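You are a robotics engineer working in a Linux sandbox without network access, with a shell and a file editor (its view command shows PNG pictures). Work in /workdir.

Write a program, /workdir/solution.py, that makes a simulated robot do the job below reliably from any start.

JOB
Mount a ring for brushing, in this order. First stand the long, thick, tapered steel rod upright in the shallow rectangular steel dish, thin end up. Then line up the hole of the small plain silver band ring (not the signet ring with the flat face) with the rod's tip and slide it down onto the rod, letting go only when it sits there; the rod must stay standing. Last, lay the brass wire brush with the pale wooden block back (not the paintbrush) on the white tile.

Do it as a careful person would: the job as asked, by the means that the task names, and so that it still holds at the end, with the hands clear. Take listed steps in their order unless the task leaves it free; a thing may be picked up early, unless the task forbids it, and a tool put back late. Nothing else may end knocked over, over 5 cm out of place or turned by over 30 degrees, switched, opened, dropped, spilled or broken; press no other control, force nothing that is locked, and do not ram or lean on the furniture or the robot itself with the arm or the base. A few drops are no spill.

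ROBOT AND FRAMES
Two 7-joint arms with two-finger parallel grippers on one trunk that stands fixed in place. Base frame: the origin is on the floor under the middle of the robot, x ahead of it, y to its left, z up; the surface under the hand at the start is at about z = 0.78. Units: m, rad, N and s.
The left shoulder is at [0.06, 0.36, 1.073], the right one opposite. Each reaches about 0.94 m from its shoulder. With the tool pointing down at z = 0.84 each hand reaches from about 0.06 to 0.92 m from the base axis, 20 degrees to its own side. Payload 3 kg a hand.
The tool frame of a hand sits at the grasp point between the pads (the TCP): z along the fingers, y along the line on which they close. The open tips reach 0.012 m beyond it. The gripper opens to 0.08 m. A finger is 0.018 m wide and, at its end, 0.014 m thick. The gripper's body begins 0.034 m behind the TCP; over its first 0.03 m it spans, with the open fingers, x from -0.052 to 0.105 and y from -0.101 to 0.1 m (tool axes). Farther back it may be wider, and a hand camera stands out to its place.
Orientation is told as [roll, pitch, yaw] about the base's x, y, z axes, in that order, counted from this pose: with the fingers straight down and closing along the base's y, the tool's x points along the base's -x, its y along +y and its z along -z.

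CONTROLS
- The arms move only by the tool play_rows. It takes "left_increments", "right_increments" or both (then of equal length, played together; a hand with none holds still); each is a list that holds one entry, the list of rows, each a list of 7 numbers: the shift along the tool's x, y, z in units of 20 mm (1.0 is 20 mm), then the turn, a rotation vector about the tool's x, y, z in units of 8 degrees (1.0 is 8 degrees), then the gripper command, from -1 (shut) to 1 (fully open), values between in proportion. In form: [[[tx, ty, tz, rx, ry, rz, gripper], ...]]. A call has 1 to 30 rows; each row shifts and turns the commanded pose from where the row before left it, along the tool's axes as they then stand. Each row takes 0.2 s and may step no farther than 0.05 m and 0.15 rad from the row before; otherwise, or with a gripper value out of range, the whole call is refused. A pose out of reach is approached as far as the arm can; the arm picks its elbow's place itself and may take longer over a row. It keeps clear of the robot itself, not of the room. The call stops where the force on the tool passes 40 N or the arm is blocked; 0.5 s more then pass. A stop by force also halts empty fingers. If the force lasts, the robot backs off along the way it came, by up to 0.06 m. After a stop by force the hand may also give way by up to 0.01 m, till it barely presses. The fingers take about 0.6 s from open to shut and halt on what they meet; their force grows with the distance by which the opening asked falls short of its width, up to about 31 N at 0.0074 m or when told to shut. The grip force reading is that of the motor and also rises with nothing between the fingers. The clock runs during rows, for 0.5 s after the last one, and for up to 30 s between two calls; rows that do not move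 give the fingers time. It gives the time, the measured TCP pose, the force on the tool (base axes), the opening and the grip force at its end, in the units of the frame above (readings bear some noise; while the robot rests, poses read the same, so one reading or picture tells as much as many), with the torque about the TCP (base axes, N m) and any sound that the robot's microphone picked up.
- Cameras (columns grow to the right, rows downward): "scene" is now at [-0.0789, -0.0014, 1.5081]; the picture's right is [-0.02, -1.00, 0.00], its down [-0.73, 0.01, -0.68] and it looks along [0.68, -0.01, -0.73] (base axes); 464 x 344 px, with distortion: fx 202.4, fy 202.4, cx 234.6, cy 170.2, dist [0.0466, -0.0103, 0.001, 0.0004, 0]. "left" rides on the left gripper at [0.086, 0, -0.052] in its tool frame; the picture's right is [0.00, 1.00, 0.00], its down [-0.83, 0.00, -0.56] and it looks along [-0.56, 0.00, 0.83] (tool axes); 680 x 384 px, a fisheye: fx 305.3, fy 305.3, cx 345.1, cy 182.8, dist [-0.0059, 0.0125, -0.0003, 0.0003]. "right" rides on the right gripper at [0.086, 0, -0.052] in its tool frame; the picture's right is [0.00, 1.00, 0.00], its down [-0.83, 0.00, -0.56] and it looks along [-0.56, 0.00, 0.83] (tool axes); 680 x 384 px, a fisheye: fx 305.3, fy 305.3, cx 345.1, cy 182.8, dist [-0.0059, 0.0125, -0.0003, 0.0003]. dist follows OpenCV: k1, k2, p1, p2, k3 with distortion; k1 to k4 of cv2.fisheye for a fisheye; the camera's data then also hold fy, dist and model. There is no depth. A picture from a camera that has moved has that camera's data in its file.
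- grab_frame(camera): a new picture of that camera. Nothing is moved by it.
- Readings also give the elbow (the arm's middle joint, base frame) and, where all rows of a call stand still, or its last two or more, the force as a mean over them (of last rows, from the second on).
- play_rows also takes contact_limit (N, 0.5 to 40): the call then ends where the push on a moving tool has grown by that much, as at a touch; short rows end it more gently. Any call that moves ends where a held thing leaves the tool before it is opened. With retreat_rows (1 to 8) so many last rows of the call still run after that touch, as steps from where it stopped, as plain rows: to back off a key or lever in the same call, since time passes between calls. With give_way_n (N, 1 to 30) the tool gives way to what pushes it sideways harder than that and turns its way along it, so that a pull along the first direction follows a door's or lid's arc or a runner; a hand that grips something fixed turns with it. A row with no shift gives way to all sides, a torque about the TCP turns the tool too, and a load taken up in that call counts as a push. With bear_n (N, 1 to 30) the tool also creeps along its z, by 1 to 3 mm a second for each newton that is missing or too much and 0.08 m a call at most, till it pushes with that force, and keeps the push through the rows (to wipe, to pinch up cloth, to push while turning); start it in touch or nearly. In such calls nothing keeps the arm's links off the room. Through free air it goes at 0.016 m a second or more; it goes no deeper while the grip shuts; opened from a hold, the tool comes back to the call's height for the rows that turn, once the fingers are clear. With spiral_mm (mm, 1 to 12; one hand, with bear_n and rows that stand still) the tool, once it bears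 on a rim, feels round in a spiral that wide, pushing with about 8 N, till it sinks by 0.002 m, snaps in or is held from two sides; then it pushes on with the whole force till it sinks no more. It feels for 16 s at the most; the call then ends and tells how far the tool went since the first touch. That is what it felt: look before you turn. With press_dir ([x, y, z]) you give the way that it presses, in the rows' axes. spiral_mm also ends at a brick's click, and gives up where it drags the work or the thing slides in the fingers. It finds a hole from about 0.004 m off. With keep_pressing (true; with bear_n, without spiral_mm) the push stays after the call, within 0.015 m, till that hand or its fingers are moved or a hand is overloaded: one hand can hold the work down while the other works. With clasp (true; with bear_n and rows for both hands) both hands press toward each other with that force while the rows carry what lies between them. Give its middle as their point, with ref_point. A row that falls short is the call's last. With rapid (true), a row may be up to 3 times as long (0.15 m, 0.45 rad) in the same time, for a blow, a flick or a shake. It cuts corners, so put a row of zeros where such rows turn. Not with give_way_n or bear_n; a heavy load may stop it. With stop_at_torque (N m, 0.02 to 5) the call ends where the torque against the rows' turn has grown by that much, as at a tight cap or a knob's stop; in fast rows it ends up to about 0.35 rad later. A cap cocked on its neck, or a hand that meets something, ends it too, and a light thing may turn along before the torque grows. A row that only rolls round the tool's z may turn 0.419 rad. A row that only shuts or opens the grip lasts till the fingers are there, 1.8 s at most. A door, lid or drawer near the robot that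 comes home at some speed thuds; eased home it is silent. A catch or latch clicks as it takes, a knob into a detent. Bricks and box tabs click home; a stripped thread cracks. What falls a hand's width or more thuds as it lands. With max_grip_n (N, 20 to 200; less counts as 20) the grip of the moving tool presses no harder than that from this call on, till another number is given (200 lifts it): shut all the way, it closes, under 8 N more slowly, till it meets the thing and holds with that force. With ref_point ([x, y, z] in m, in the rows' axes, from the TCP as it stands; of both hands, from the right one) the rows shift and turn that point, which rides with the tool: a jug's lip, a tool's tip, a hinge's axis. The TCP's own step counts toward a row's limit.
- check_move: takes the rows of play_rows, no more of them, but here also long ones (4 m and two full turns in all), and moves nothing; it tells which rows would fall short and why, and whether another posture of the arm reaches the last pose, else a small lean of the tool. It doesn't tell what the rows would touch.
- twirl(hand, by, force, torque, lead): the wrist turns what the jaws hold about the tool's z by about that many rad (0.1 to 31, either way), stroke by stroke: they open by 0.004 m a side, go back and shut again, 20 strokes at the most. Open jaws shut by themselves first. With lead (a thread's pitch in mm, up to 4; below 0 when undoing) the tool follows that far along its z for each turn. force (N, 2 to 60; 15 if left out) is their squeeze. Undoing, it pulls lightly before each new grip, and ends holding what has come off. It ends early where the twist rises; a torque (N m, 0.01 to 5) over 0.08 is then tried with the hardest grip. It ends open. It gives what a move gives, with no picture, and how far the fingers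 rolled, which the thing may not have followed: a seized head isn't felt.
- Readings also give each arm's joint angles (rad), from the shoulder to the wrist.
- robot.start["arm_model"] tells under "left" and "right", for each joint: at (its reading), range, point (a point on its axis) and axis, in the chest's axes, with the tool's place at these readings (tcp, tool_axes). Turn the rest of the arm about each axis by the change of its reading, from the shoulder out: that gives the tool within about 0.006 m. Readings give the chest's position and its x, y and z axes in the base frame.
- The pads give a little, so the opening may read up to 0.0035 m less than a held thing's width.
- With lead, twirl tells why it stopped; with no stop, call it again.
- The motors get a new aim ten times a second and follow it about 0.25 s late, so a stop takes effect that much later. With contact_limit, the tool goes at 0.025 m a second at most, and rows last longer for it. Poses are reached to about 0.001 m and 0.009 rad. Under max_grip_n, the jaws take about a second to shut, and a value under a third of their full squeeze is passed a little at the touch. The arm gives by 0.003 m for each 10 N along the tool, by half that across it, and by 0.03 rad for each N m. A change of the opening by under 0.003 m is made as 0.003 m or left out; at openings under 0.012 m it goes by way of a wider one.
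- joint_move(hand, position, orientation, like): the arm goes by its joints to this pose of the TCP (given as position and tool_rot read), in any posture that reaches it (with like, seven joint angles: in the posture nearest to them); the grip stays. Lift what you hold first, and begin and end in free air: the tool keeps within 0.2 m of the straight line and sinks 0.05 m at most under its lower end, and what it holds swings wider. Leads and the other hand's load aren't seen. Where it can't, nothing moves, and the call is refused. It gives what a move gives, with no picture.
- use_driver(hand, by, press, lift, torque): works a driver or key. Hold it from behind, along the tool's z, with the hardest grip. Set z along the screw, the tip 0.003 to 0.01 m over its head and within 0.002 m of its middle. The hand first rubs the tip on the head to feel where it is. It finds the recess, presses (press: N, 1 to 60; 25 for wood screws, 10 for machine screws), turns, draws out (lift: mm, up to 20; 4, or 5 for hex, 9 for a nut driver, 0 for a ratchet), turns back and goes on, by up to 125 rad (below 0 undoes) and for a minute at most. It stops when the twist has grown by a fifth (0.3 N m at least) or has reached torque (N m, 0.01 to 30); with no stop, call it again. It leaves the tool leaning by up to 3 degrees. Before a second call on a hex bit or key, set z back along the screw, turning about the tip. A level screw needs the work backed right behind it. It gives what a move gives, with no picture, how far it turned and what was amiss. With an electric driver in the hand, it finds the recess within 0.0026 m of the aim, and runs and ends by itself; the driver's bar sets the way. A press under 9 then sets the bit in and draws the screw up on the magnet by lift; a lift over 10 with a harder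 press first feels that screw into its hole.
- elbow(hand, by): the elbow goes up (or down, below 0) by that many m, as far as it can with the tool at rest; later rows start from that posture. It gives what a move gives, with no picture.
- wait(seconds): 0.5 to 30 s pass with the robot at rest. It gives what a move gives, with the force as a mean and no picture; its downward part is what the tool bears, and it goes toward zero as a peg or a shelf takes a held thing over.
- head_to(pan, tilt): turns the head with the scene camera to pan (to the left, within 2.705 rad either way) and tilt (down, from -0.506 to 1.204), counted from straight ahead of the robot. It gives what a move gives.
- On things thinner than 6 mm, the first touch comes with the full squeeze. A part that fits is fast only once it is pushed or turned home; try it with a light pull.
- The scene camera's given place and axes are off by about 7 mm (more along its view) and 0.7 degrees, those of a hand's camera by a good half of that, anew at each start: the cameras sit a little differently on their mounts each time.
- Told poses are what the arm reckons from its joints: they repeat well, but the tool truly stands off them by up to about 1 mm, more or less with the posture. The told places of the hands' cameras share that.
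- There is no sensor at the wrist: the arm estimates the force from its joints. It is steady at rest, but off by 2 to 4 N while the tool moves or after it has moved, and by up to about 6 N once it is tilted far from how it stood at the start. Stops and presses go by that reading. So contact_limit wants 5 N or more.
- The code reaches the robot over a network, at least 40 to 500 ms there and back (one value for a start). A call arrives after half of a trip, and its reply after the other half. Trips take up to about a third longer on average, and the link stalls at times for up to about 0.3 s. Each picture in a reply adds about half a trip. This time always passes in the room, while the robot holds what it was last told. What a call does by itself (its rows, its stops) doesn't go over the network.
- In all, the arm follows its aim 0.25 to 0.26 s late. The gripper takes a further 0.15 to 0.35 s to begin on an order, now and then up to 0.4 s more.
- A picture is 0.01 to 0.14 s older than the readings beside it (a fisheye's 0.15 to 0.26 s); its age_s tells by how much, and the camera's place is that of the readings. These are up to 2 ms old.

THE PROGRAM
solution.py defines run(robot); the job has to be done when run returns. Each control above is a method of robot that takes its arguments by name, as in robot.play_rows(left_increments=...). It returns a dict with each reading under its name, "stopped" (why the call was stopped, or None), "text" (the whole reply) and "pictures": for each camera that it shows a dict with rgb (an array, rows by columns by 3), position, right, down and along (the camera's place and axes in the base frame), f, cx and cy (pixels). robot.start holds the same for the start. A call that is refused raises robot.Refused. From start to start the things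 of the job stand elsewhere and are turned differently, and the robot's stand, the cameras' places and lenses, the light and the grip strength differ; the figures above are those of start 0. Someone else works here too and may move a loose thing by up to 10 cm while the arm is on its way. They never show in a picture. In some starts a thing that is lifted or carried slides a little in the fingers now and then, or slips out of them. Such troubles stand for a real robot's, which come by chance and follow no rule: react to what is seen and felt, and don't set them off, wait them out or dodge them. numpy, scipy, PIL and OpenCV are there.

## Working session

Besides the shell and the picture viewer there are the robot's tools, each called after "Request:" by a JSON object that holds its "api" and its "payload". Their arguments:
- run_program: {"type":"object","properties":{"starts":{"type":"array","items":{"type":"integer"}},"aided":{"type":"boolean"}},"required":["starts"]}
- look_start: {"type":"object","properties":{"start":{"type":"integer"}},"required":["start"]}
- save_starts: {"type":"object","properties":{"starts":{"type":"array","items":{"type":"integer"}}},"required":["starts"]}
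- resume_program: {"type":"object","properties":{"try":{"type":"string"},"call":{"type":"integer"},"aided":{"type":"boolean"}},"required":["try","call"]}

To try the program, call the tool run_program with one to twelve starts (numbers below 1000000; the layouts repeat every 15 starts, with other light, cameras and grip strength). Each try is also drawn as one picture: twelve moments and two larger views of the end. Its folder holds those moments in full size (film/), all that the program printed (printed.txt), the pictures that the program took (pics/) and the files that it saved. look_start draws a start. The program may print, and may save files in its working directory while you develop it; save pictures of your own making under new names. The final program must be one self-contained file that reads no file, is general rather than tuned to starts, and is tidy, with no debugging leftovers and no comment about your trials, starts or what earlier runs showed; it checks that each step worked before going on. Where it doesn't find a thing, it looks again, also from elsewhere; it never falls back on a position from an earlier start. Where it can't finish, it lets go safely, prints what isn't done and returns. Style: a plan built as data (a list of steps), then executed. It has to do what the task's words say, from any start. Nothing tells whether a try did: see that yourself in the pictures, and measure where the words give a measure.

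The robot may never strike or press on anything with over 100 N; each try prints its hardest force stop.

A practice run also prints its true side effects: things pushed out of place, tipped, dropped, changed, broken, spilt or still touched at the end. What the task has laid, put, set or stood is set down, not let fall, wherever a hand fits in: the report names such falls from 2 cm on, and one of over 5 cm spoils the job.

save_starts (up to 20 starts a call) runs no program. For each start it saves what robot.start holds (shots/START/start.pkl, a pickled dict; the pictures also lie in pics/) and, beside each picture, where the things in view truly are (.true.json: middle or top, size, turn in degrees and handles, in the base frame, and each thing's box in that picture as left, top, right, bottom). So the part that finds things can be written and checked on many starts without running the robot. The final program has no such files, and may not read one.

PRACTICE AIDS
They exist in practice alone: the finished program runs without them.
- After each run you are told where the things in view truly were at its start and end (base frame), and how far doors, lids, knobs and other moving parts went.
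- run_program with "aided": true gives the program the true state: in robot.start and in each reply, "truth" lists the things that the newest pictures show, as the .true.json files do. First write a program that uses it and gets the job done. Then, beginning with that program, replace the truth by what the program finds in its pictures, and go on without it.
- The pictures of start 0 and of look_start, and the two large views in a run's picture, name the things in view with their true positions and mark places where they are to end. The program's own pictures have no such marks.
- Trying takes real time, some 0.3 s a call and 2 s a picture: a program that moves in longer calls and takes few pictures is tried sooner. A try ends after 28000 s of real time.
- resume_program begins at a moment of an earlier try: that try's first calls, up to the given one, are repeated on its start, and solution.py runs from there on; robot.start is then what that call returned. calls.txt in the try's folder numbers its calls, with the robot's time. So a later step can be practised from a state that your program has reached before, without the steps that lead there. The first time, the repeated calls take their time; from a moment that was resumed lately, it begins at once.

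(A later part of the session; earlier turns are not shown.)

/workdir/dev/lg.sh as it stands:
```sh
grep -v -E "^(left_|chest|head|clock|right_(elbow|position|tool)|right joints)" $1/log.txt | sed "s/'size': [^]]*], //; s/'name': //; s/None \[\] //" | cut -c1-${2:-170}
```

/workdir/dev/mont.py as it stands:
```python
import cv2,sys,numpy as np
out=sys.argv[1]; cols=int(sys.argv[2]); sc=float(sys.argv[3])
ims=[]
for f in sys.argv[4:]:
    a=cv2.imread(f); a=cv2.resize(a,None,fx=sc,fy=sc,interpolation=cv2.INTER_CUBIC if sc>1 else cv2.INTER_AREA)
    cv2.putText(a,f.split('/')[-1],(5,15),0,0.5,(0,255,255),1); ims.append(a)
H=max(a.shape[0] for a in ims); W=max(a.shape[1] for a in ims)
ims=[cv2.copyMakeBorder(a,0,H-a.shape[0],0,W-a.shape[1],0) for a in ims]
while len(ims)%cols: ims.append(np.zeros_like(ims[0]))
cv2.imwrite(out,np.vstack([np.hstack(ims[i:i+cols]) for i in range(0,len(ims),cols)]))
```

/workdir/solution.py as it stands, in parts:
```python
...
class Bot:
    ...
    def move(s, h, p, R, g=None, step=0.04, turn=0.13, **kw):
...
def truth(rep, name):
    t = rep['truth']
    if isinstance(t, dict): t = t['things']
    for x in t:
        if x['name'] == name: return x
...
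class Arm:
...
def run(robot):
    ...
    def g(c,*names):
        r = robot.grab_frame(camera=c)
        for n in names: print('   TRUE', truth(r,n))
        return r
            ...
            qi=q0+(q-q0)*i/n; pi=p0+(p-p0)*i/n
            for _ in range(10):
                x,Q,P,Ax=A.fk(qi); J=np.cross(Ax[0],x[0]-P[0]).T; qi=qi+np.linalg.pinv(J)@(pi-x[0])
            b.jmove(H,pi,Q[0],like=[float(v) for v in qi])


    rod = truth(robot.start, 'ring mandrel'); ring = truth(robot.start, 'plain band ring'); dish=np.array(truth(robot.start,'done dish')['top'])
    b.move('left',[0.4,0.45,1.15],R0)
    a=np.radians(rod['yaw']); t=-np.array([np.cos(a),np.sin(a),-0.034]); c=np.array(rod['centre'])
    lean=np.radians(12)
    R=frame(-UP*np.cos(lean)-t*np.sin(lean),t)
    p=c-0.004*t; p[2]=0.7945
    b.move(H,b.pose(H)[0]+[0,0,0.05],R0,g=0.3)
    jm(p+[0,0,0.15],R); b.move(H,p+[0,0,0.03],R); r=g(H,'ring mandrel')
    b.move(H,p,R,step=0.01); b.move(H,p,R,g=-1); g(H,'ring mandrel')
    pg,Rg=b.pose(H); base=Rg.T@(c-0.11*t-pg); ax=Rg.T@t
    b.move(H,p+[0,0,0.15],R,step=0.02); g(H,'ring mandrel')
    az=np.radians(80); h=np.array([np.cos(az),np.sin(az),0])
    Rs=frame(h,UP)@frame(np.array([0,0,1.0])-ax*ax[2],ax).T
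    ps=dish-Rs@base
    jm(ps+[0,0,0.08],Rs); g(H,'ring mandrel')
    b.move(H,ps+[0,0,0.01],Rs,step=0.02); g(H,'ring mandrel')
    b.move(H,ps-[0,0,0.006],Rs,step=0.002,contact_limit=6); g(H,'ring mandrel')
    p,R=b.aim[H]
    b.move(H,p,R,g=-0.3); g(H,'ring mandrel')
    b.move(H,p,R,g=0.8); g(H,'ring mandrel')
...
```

```bash
cd /workdir; bash dev/lg.sh runs/009_start7 250 | grep -v -E "^(right_|like|jmove)" | sed -E "s/move right \[[^]]*\] ->//; s/stopped in row.*got/STOP/; s/'foot_top_z'://; s/'centre'://" | tr '\n' ' ' | sed 's/  */ /g; s/ err \([^]]*\]\)/ err \1\n/g' | tail -42; python3 dev/mont.py pics/m.png 4 0.7 $(ls runs/009_start7/pics/*.png | grep -v 000_ | sed -n '2p;5,6p;9,10p;13,18p;20,21p;28,40p')
```

```text
move left [0.4 0.45 1.15] -> [0.3991, 0.4503, 1.1499] [-0.003, -0.001, -0.002] F [-0.7, 0.1, 0.4] w 0.0799 2.5 err [-0.9 0.3 -0.1]
 [0.5, -0.3082, 1.1485] [0.0, -0.002, 0.0] F [0.4, -0.4, -1.4] w 0.052 3.8 err [0.1 0. 0. ]
 [0.6301, 0.0117, 0.8243] [0.003, -0.208, 2.042] F [0.4, -1.3, -0.8] w 0.052 9.9 err [-0.1 0.1 -0.2]
 TRUE {'ring mandrel', [0.632, 0.008, 0.789], 'yaw': 117.0, 'tilt': 9, [0.772, 0.807]} [0.6299, 0.0115, 0.7947] [0.003, -0.208, 2.04] F [2.0, -1.7, -1.8] w 0.052 12.1 err [-0.3 -0.1 0.2]
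 [0.6299, 0.0115, 0.7944] [0.003, -0.206, 2.04] F [2.1, -1.7, -1.8] w 0.0197 13.7 err [-0.3 -0.1 -0.1]
 TRUE {'ring mandrel', [0.632, 0.008, 0.79], 'yaw': 117.0, 'tilt': 9, [0.772, 0.807]} [0.6297, 0.0111, 0.8571] [0.0, -0.206, 2.042] stopped in row 4 (right hand): the held thing left the tool; the commanded pose is now the measured one [] F [1.2, -1.3, -2.8] w 0.0 15.8 err [ -0.5 -0.5 -87.4]
 TRUE {'ring mandrel', [0.636, 0.01, 0.79], 'yaw': 116.0, 'tilt': 21, [0.771, 0.809]} TRUE {'ring mandrel', [0.636, 0.01, 0.79], 'yaw': 116.0, 'tilt': 21, [0.771, 0.809]} [0.6115, -0.1968, 0.9002] [0.003, 1.331, -1.743] F [1.3, -1.0, 0.2] w 0.0 23.7 err [0.2 0.7 0. ]
 TRUE {'ring mandrel', [0.636, 0.01, 0.79], 'yaw': 116.0, 'tilt': 21, [0.771, 0.809]} [0.6117, -0.1976, 0.8842] [0.0, 1.33, -1.747] F [2.4, -1.0, 1.2] w 0.0 26.8 err [ 0.4 -0.1 0. ]
 TRUE {'ring mandrel', [0.636, 0.01, 0.79], 'yaw': 116.0, 'tilt': 21, [0.771, 0.809]} [0.6116, -0.1975, 0.8843] [0.0, 1.33, -1.749] F [2.4, -1.2, 1.2] w 0.0279 28.8 err [ 0.3 -0. 0.1]
 TRUE {'ring mandrel', [0.636, 0.01, 0.79], 'yaw': 116.0, 'tilt': 21, [0.771, 0.809]} [0.6116, -0.1975, 0.8843] [0.0, 1.33, -1.749] F [2.3, -1.1, 1.1] w 0.0724 31.2 err [ 0.3 -0. 0.1]
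 TRUE {'ring mandrel', [0.636, 0.01, 0.79], 'yaw': 116.0, 'tilt': 21, [0.771, 0.809]} [0.5992, -0.2668, 0.8843] [0.0, 1.33, -1.747] F [1.1, -2.0, -1.5] w 0.0724 34.2 err [ 0. -0.4 0.1]
 TRUE {'ring mandrel', [0.636, 0.01, 0.79], 'yaw': 116.0, 'tilt': 21, [0.771, 0.809]} [0.594, -0.2963, 1.1044] [-0.004, 1.328, -1.752] F [3.6, -3.4, 0.3] w 0.0724 36.7 err [ 0. -0.3 0.2]
 TRUE {'ring mandrel', [0.636, 0.01, 0.79], 'yaw': 116.0, 'tilt': 21, [0.771, 0.809]} [0.3897, -0.1327, 0.8263] [0.003, 0.787, -2.094] F [2.9, -1.1, -0.1] w 0.0405 41.9 err [-0.3 -0.7 -0.2]
 TRUE {'plain band ring', [0.39, -0.132, 0.786], 'yaw': 55.0, 'tilt': 0, [0.78, 0.792]} [0.3896, -0.1317, 0.8264] [0.0, 0.784, -2.096] F [2.7, -1.8, -0.6] w 0.0405 43.5 err [-0.4 0.3 -0.1]
 [0.3904, -0.1317, 0.7962] [0.0, 0.785, -2.096] F [3.0, -2.2, -0.6] w 0.0405 45.8 err [ 0.4 0.3 -0.3]
 TRUE {'plain band ring', [0.39, -0.132, 0.786], 'yaw': 55.0, 'tilt': 0, [0.78, 0.792]} [0.3902, -0.1317, 0.7964] [0.0, 0.785, -2.096] F [3.0, -2.5, -0.7] w 0.0156 48.0 err [ 0.2 0.3 -0.1]
 TRUE {'plain band ring', [0.39, -0.132, 0.786], 'yaw': 55.0, 'tilt': 0, [0.78, 0.793]} off [-7.60553159e-03 -2.26275967e-05 7.10249092e-03] [0.3898, -0.1321, 0.8962] [0.0, 0.784, -2.096] F [3.2, -1.2, -0.1] w 0.0156 50.4 err [-0.2 -0.1 -0.3]
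 TRUE {'plain band ring', [0.39, -0.132, 0.886], 'yaw': 55.0, 'tilt': 0, [0.88, 0.892]} [0.39, -0.1322, 1.0773] [0.002, 0.784, -2.096] F [3.0, -1.5, -0.6] w 0.0156 52.8 err [ 0. -0.2 0.8]
 [0.6125, -0.1919, 1.0731] [0.002, 0.784, -2.096] F [3.4, -1.3, -1.9] w 0.0153 55.0 err [ 0.5 0.1 -0.9]
 TRUE {'ring mandrel', [0.636, 0.01, 0.79], 'yaw': 116.0, 'tilt': 21, [0.771, 0.809]} TRUE {'plain band ring', [0.612, -0.192, 1.063], 'yaw': 52.0, 'tilt': 0, [1.057, 1.069]} [0.6048, -0.0062, 0.9231] [0.0, 0.786, -2.096] F [1.0, -1.5, -1.5] w 0.0153 58.4 err [ 0.9 -0.5 0.7]
 [0.6387, -0.0253, 0.9226] [0.0, 0.784, -2.096] F [0.8, -2.1, -0.1] w 0.0153 60.7 err [0.2 0.4 0.2]
 [0.616, -0.0234, 0.9023] [0.0, 0.784, -2.096] F [1.8, -2.2, 0.4] w 0.0153 62.3 err [-0.2 0.9 -0.1]
 [0.6269, -0.0065, 0.9224] [0.0, 0.784, -2.097] F [3.1, -1.8, -1.7] w 0.0153 63.8 err [ 0.7 0.5 -0. ]
 [0.6366, 0.0107, 0.9321] [0.002, 0.784, -2.096] F [1.3, -2.8, -1.6] w 0.0153 65.4 err [ 0.4 0.4 -0.3]
 [0.6374, 0.0115, 0.923] [0.0, 0.785, -2.096] F [2.4, -0.9, -0.2] w 0.0153 67.0 err [0.7 0.3 0.6]
 [0.638, 0.0128, 0.9228] [0.0, 0.785, -2.096] F [1.1, -1.2, -1.2] w 0.0153 68.5 err [0.8 0.8 0.4]
 [0.6381, 0.0137, 0.9226] [0.0, 0.785, -2.096] F [1.7, -1.3, -0.6] w 0.0153 70.0 err [0.4 0.8 0.2]
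 [0.6371, 0.0139, 0.9226] [0.0, 0.784, -2.096] F [2.2, -1.1, -0.7] w 0.0153 71.7 err [0.3 0.5 0.2]
 [0.6361, 0.0152, 0.9224] [0.0, 0.785, -2.096] F [2.8, -0.8, 0.1] w 0.0153 73.2 err [ 0.1 1.3 -0. ]
 [0.6348, 0.0123, 0.9222] [0.0, 0.784, -2.096] F [2.6, -1.3, -0.7] w 0.0153 74.8 err [ 0.3 1. -0.2]
 [0.6361, 0.0108, 0.9223] [0.0, 0.784, -2.096] F [2.9, -1.5, -0.8] w 0.0153 76.3 err [-0.1 0.5 -0.1]
 [0.636, 0.0109, 0.9224] [0.0, 0.785, -2.096] F [2.9, -1.3, -0.7] w 0.0153 77.9 err [-0.2 0.6 -0. ]
 [0.636, 0.0111, 0.9184] [0.0, 0.785, -2.096] F [2.6, -1.8, 0.2] w 0.0153 79.9 err [-0.2 0.8 -0. ]
 TRUE {'ring mandrel', [0.636, 0.01, 0.79], 'yaw': 116.0, 'tilt': 21, [0.771, 0.809]} TRUE {'plain band ring', [0.636, 0.011, 0.908], 'yaw': 51.0, 'tilt': 0, [0.902, 0.914]} [0.6361, 0.0112, 0.9131] [0.0, 0.784, -2.096] F [1.5, -2.3, 0.4] w 0.0153 81.9 err [-0.1 0.9 -0.3]
 TRUE {'ring mandrel', [0.636, 0.01, 0.79], 'yaw': 116.0, 'tilt': 21, [0.771, 0.809]} TRUE {'plain band ring', [0.636, 0.011, 0.903], 'yaw': 51.0, 'tilt': 0, [0.897, 0.909]} [0.6364, 0.011, 0.9058] [0.0, 0.785, -2.096] F [0.5, -2.5, -0.2] w 0.0153 84.2 err [0.2 0.7 0.4]
 TRUE {'ring mandrel', [0.636, 0.01, 0.79], 'yaw': 116.0, 'tilt': 21, [0.771, 0.809]} TRUE {'plain band ring', [0.636, 0.011, 0.896], 'yaw': 51.0, 'tilt': 0, [0.889, 0.902]} [0.6366, 0.0109, 0.8913] [0.0, 0.785, -2.096] F [0.9, -2.1, 0.9] w 0.0153 87.1 err [0.4 0.6 0.9]
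 TRUE {'ring mandrel', [0.636, 0.01, 0.79], 'yaw': 116.0, 'tilt': 21, [0.771, 0.809]} TRUE {'plain band ring', [0.636, 0.011, 0.881], 'yaw': 51.0, 'tilt': 0, [0.875, 0.887]} [0.6362, 0.0108, 0.8514] [0.0, 0.784, -2.096] F [3.9, -1.1, -0.9] w 0.0153 92.5 err [0. 0.5 1. ]
 TRUE {'ring mandrel', [0.636, 0.01, 0.79], 'yaw': 116.0, 'tilt': 21, [0.771, 0.809]} TRUE {'plain band ring', [0.636, 0.011, 0.841], 'yaw': 51.0, 'tilt': 0, [0.835, 0.848]} [0.6363, 0.0108, 0.8516] [0.0, 0.785, -2.096] F [3.9, -1.1, -0.8] w 0.0483 94.5 err [0.1 0.5 1.2]
 TRUE {'ring mandrel', [0.636, 0.01, 0.79], 'yaw': 115.0, 'tilt': 26, [0.77, 0.809]} TRUE {'plain band ring', [0.705, -0.011, 0.788], 'yaw': 96.0, 'tilt': 90, [0.777, 0.8]} [0.6115, -0.0321, 0.8514] [0.002, 0.785, -2.096] F [2.6, -2.1, 0.9] w 0.0483 97.0 err [0.3 0.9 1. ]
 TRUE {'ring mandrel', [0.636, 0.01, 0.79], 'yaw': 115.0, 'tilt': 26, [0.77, 0.809]} TRUE {'plain band ring', [0.705, -0.011, 0.788], 'yaw': 96.0, 'tilt': 90, [0.777, 0.8]} 
```

View /workdir/pics/m.png

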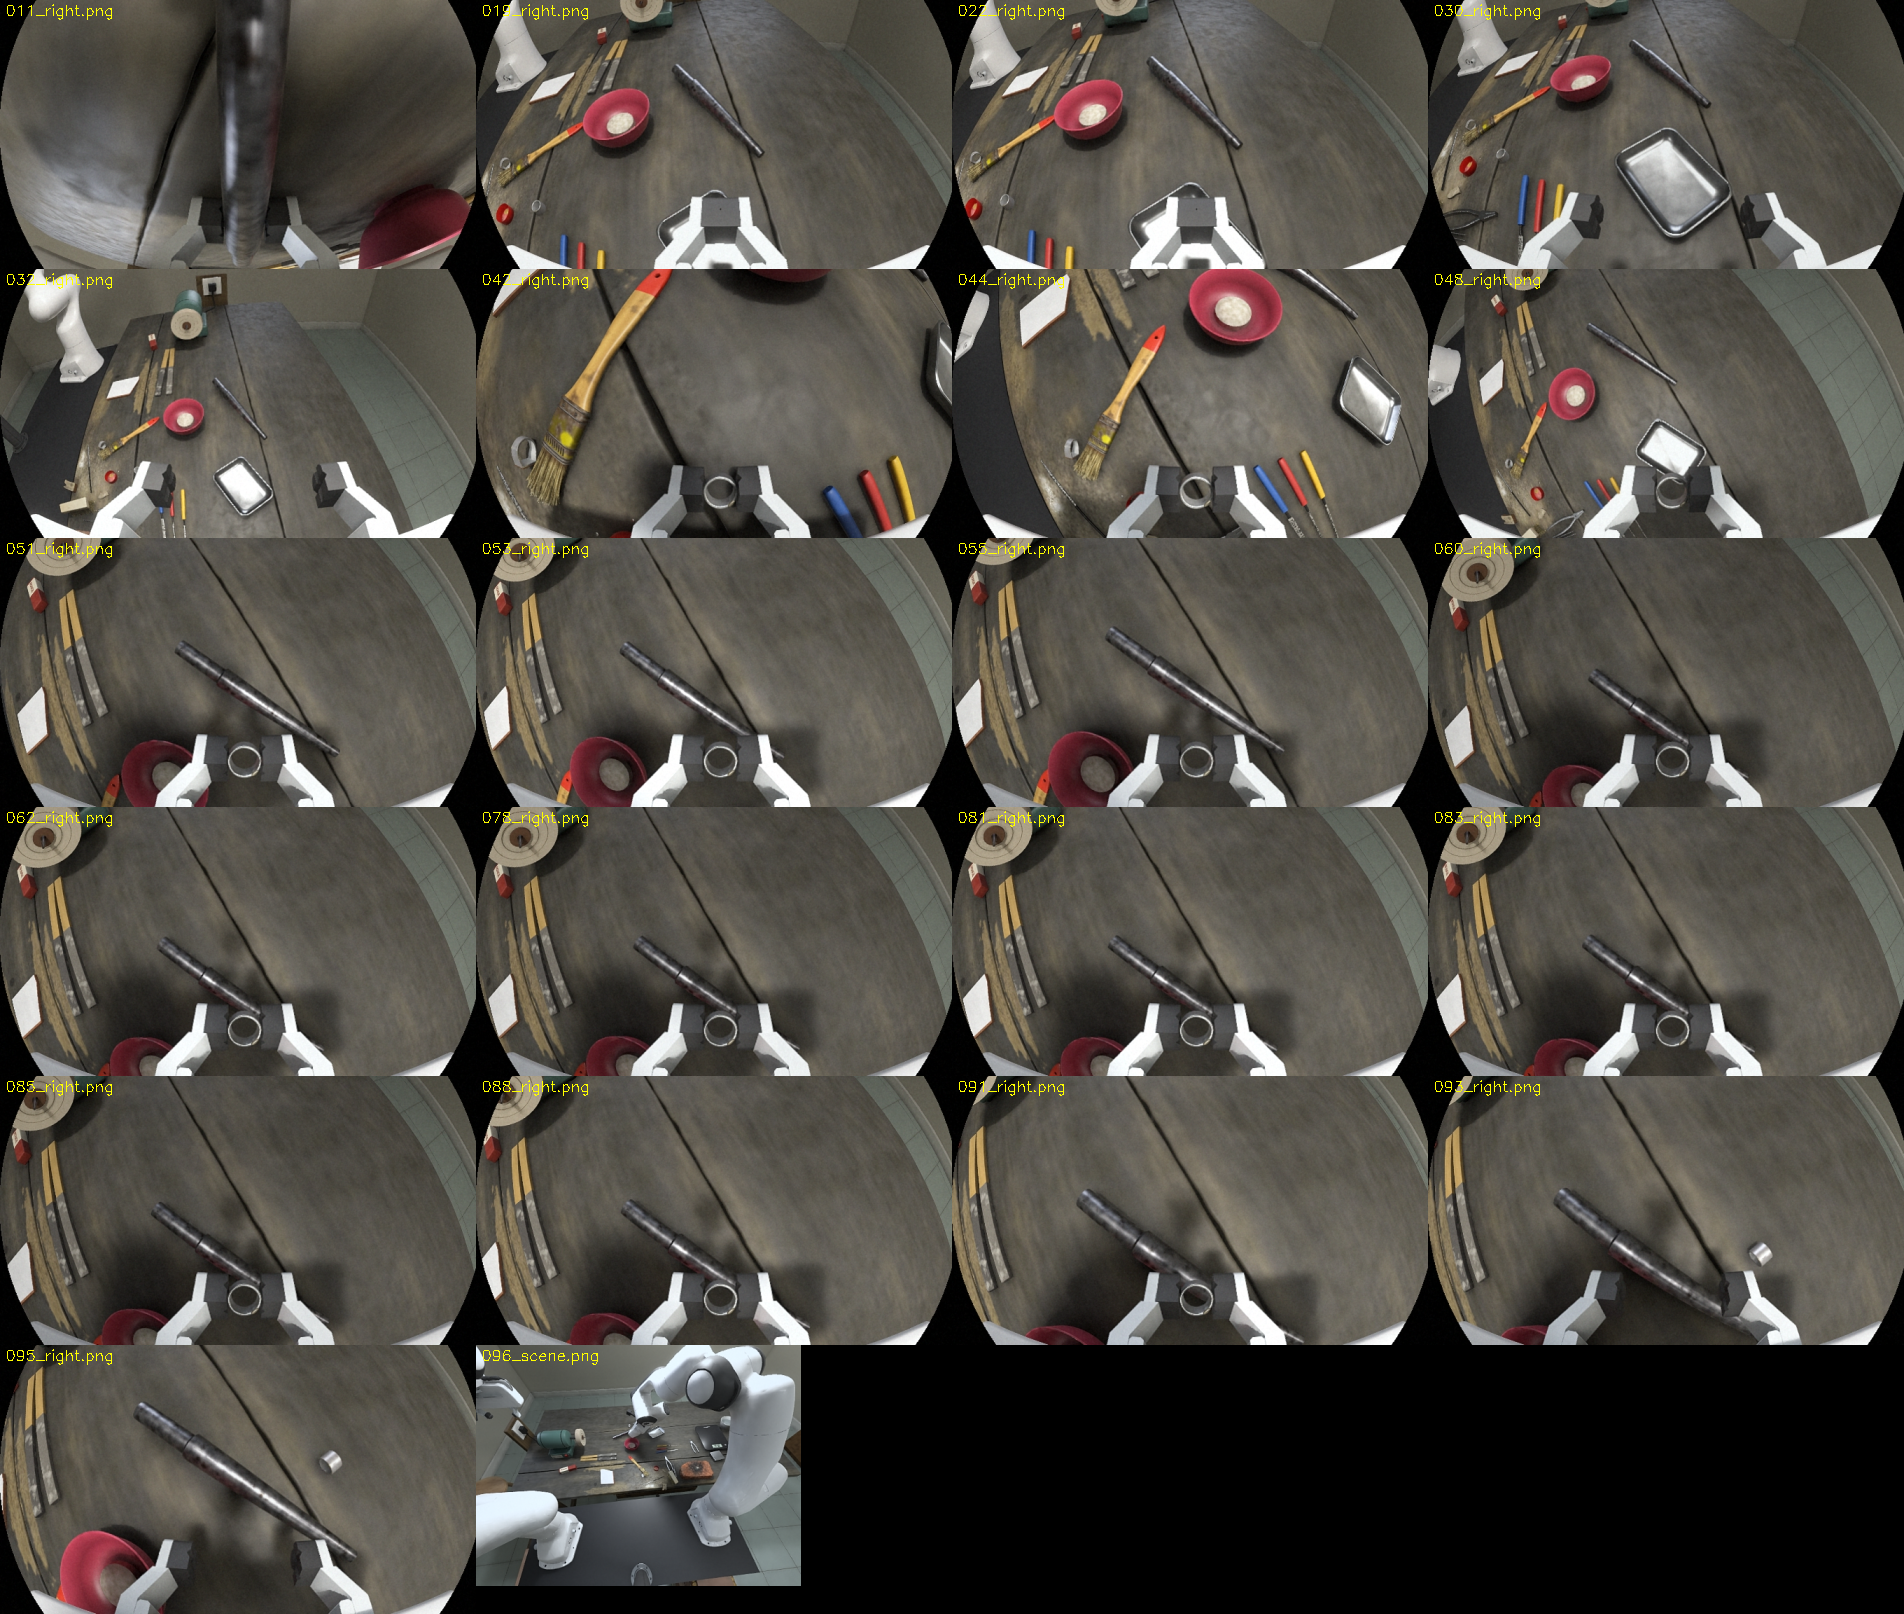

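```bash
cd /workdir; python3 - <<'E'
s=open('solution.py').read()
i=s.index("    a=np.radians(rod['yaw'])"); j=s.index("    az=np.radians(80)")
body=s[i:j].replace("b.move(H,p+[0,0,0.15],R,step=0.02); g(H,'ring mandrel')","b.move(H,p+[0,0,0.15],R,step=0.008); rod=truth(g(H,'ring mandrel'),'ring mandrel')")
s=s[:i]+"    for _ in range(3):\n"+''.join('    '+l+'\n' for l in body.splitlines())+"        if b.last[H+'_gripper_width']>0.01: break\n"+s[j:]
open('solution.py','w').write(s)
E
cat > dev/lg.sh <<'E'
grep -v -E "^(left_|chest|head|clock|right_|right joints|like|jmove)" $1/log.txt | sed -E "s/'size': [^]]*], //; s/'name': //; s/None \[\] //; s/move right \[[^]]*\] ->//; s/stopped in row.*(got|one)/STOP/; s/'foot_top_z'://; s/'centre'://; s/'yaw': [-0-9.]*,//; s/\] \[[^]]*\] (F|STOP)/] \1/; s/[',]//g" | tr '\n' ' ' | sed 's/  */ /g; s/ err \([^]]*\]\)/ err \1\n/g'
E
```

```text
(no output)
```

Request:
{"api": "run_program", "payload": {"starts": [7], "aided": true}}

```text
start 7: the program ran to its end; ended at 114 s after 90 calls; force stops 0; side effects: none; picture: runs/010_start7/film.png
truly, at the start (base frame, m): ring mandrel middle [0.632, 0.008, 0.789], turned 117.0 degrees; done dish top [0.612, -0.192, 0.784], turned 117.0 degrees; plain band ring middle [0.39, -0.132, 0.786], turned 55.0 degrees; brass wire brush middle [0.241, -0.224, 0.798], turned -165.0 degrees; white tile top [0.295, 0.143, 0.786], turned -94.0 degrees; polishing mop middle [0.52, 0.283, 0.888], turned to -0.0 degrees (shut 0.0, open 360.0); fine emery stick middle [0.454, 0.199, 0.783], turned -89.0 degrees; coarse emery stick middle [0.428, 0.199, 0.783], turned -93.0 degrees; pink plastic bowl middle [0.505, -0.015, 0.8], turned -90.0 degrees; borax cake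 middle [0.505, -0.015, 0.794], turned -90.0 degrees; bench polisher middle [0.52, 0.42, 0.859], turned -90.0 degrees; polisher switch middle [0.456, 0.385, 0.809], turned to 13.0 degrees (shut 13.0, open -13.0); white tile offcut middle [0.301, 0.144, 0.783], turned -90.0 degrees; square needle file middle [0.489, -0.254, 0.783], turned -92.0 degrees; round needle file middle [0.467, -0.246, 0.783], turned -89.0 degrees; round-nose pliers handle middle [0.464, -0.411, 0.783], turned to 0.0 degrees (shut 0.0, open 28.0)
truly, at the end (base frame, m): ring mandrel middle [0.611, -0.198, 0.894], turned 138.0 degrees; done dish top [0.612, -0.192, 0.784], turned 117.0 degrees; plain band ring middle [0.611, -0.198, 0.979], turned 55.0 degrees; brass wire brush middle [0.241, -0.224, 0.798], turned -165.0 degrees; white tile top [0.295, 0.143, 0.786], turned -94.0 degrees; steel dish middle [0.612, -0.192, 0.789], turned 117.0 degrees; square needle file middle [0.489, -0.254, 0.783], turned -92.0 degrees; round needle file middle [0.467, -0.246, 0.783], turned -89.0 degrees; flat needle file middle [0.445, -0.238, 0.783], turned -86.0 degrees; round-nose pliers handle middle [0.464, -0.411, 0.783], turned to 0.0 degrees (shut 0.0, open 28.0); round-nose pliers middle [0.47, -0.423, 0.784], turned 6.0 degrees; pink plastic bowl middle [0.505, -0.015, 0.8], turned -90.0 degrees; borax cake middle [0.505, -0.015, 0.794], turned -90.0 degrees; flat-nose pliers middle [0.35, -0.228, 0.784], turned 9.0 degrees; flat-nose pliers handle middle [0.35, -0.217, 0.783], turned to 0.0 degrees (shut 0.0, open 28.0); bench polisher middle [0.52, 0.42, 0.859], turned -90.0 degrees
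truly, parts that move: polishing mop turns from 0 (shut) to 360 (open) degrees: -0 at the start, -0 to -0 on the way, -0 at the end; polisher switch turns from 13 (shut) to -13 (open) degrees: 13 at the start, 13 to 13 on the way, 13 at the end; round-nose pliers handle turns from 0 (shut) to 28 (open) degrees: 0 at the start, 0 to 0 on the way, 0 at the end; flat-nose pliers handle turns from 0 (shut) to 28 (open) degrees: 0 at the start, 0 to 0 on the way, 0 at the end; catch drawer slides from 0 (shut) to 270 (open) mm: 0 at the start, 0 to 0 on the way, 0 at the end
```

```bash
cd /workdir; bash dev/lg.sh runs/010_start7 | grep -E "TRUE|STOP" | cut -c1-260; python3 - <<'E'
import cv2,glob,numpy as np
fs=sorted(f for f in glob.glob('runs/010_start7/pics/*right.png') if '000_' not in f)
fs=fs[-21:]; fs=fs[:6]+fs[-8:]
ims=[cv2.resize(cv2.imread(f)[200:384,270:430],None,fx=1.7,fy=1.7,interpolation=cv2.INTER_CUBIC) for f in fs]
cv2.imwrite('pics/m.png',np.vstack([np.hstack(ims[:7]),np.hstack(ims[7:])]))
E
```

```text
 TRUE {ring mandrel [0.632 0.008 0.789] tilt: 9 [0.772 0.807]} [0.6304 0.0112 0.7948] F [2.1 -1.7 -1.7] w 0.052 12.1 err [ 0.2 -0.4 0.3]
 TRUE {ring mandrel [0.632 0.008 0.79] tilt: 9 [0.772 0.807]} [0.6302 0.0114 0.8371] STOP [] F [0.4 -2.2 -3.1] w 0.0 16.1 err [ 0. -0.2 -107.4]
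 TRUE {ring mandrel [0.633 0.009 0.79] tilt: 7 [0.773 0.807]} [0.6302 0.0116 0.8873] F [1.7 0.4 -0.2] w 0.052 20.7 err [0. 0.2 0.2]
 TRUE {ring mandrel [0.633 0.009 0.79] tilt: 7 [0.773 0.807]} [0.631 0.0121 0.7949] F [0.9 0.3 -1.8] w 0.052 29.2 err [-0.2 -0.5 0.4]
 TRUE {ring mandrel [0.633 0.009 0.79] tilt: 8 [0.773 0.807]} [0.6308 0.012 0.944] F [-0.9 -1.3 -5.2] w 0.0197 36.0 err [-0.4 -0.6 -0.5]
 TRUE {ring mandrel [0.632 0.01 0.937] tilt: 8 [0.921 0.954]} TRUE {ring mandrel [0.613 -0.191 0.973] tilt: 86 [0.862 1.084]} [0.6118 -0.1971 0.9007] F [1.1 -2.2 -3.8] w 0.0197 44.4 err [ 0.3 -0. 0. ]
 TRUE {ring mandrel [0.613 -0.19 0.903] tilt: 86 [0.792 1.014]} [0.612 -0.1969 0.8921] STOP [] F [3.5 -1.9 -4.1] w 0.0197 47.3 err [0.5 0.2 7.4]
 TRUE {ring mandrel [0.613 -0.19 0.894] tilt: 86 [0.784 1.005]} [0.6122 -0.1966 0.8922] F [2.8 -1.9 -0.2] w 0.0275 49.2 err [0.2 0.3 0.1]
 TRUE {ring mandrel [0.613 -0.203 0.894] tilt: 92 [0.784 1.005]} [0.6121 -0.1967 0.892] F [2.8 -1.7 -0.2] w 0.0724 51.4 err [ 0.1 0.2 -0.1]
 TRUE {ring mandrel [0.611 -0.198 0.894] tilt: 90 [0.784 1.004]} [0.5995 -0.2661 0.8921] F [1.5 -1.9 -1.5] w 0.0724 54.2 err [-0.3 -0.3 0. ]
 TRUE {ring mandrel [0.611 -0.198 0.894] tilt: 90 [0.784 1.004]} [0.593 -0.296 1.1116] F [2.3 -1.8 0.0] w 0.0724 56.8 err [-1.6 -0.6 -0.5]
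 TRUE {ring mandrel [0.611 -0.198 0.894] tilt: 90 [0.784 1.004]} [0.3903 -0.1328 0.8263] F [0.3 0.1 1.0] w 0.0405 62.0 err [ 0.3 -0.8 -0.2]
 TRUE {plain band ring [0.39 -0.132 0.786] tilt: 0 [0.78 0.792]} [0.3902 -0.1324 0.8262] F [0.9 -0.2 0.7] w 0.0405 63.5 err [ 0.2 -0.4 -0.3]
 TRUE {plain band ring [0.39 -0.132 0.786] tilt: 0 [0.78 0.792]} [0.3903 -0.1319 0.7962] F [1.3 -1.9 0.7] w 0.0156 67.9 err [ 0.3 0.1 -0.3]
 TRUE {plain band ring [0.39 -0.132 0.786] tilt: 0 [0.78 0.793]} off [-0.00737737 -0.00020919 0.00704774] [0.3895 -0.1319 0.8962] F [1.5 -2.3 -0.2] w 0.0156 70.2 err [-0.5 0.1 -0.3]
 TRUE {plain band ring [0.389 -0.132 0.886] tilt: 0 [0.88 0.893]} [0.3902 -0.1322 1.0771] F [2.0 0.0 1.2] w 0.0156 72.6 err [ 0.2 -0.2 0.6]
 TRUE {ring mandrel [0.611 -0.198 0.894] tilt: 90 [0.784 1.004]} TRUE {plain band ring [0.611 -0.192 1.064] tilt: 0 [1.058 1.07]} [0.5794 -0.2126 1.0258] F [2.4 -2.2 0.6] w 0.0156 77.8 err [ 0.4 1.3 -0.4]
 TRUE {ring mandrel [0.611 -0.198 0.894] tilt: 90 [0.784 1.004]} TRUE {plain band ring [0.612 -0.197 1.012] tilt: 0 [1.006 1.019]} [0.6118 -0.1971 1.0167] F [1.2 -1.9 0.1] w 0.0156 100.5 err [ 0.5 0.8 -0.5]
 TRUE {ring mandrel [0.611 -0.198 0.894] tilt: 90 [0.784 1.004]} TRUE {plain band ring [0.612 -0.197 1.007] tilt: 0 [1.001 1.013]} [0.6119 -0.1972 1.0093] F [1.8 -2.8 0.1] w 0.0156 102.7 err [0.6 0.7 0.1]
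 TRUE {ring mandrel [0.611 -0.198 0.894] tilt: 90 [0.784 1.004]} TRUE {plain band ring [0.612 -0.197 0.999] tilt: 0 [0.993 1.006]} [0.6117 -0.1972 0.994] F [3.1 -2.1 -0.4] w 0.0156 105.7 err [ 0.4 0.7 -0.2]
 TRUE {ring mandrel [0.611 -0.198 0.894] tilt: 90 [0.784 1.004]} TRUE {plain band ring [0.612 -0.197 0.984] tilt: 0 [0.978 0.99]} [0.6118 -0.1974 0.9891] STOP [] F [2.8 -1.2 1.5] w 0.0156 108.1 err [ 0.5 0.5 34.9]
 TRUE {ring mandrel [0.611 -0.198 0.894] tilt: 90 [0.784 1.004]} TRUE {plain band ring [0.612 -0.197 0.979] tilt: 0 [0.973 0.985]} [0.6118 -0.1973 0.989] F [2.8 -1.1 1.3] w 0.0486 110.2 err [ 0. 0.1 -0.1]
 TRUE {ring mandrel [0.611 -0.198 0.894] tilt: 90 [0.784 1.004]} TRUE {plain band ring [0.611 -0.198 0.979] tilt: 0 [0.973 0.985]} [0.5867 -0.2408 0.9888] F [2.8 -2.1 0.2] w 0.0486 112.8 err [-0.1 -0.1 -0.3]
 TRUE {ring mandrel [0.611 -0.198 0.894] tilt: 90 [0.784 1.004]} TRUE {plain band ring [0.611 -0.198 0.979] tilt: 0 [0.973 0.985]} 
```

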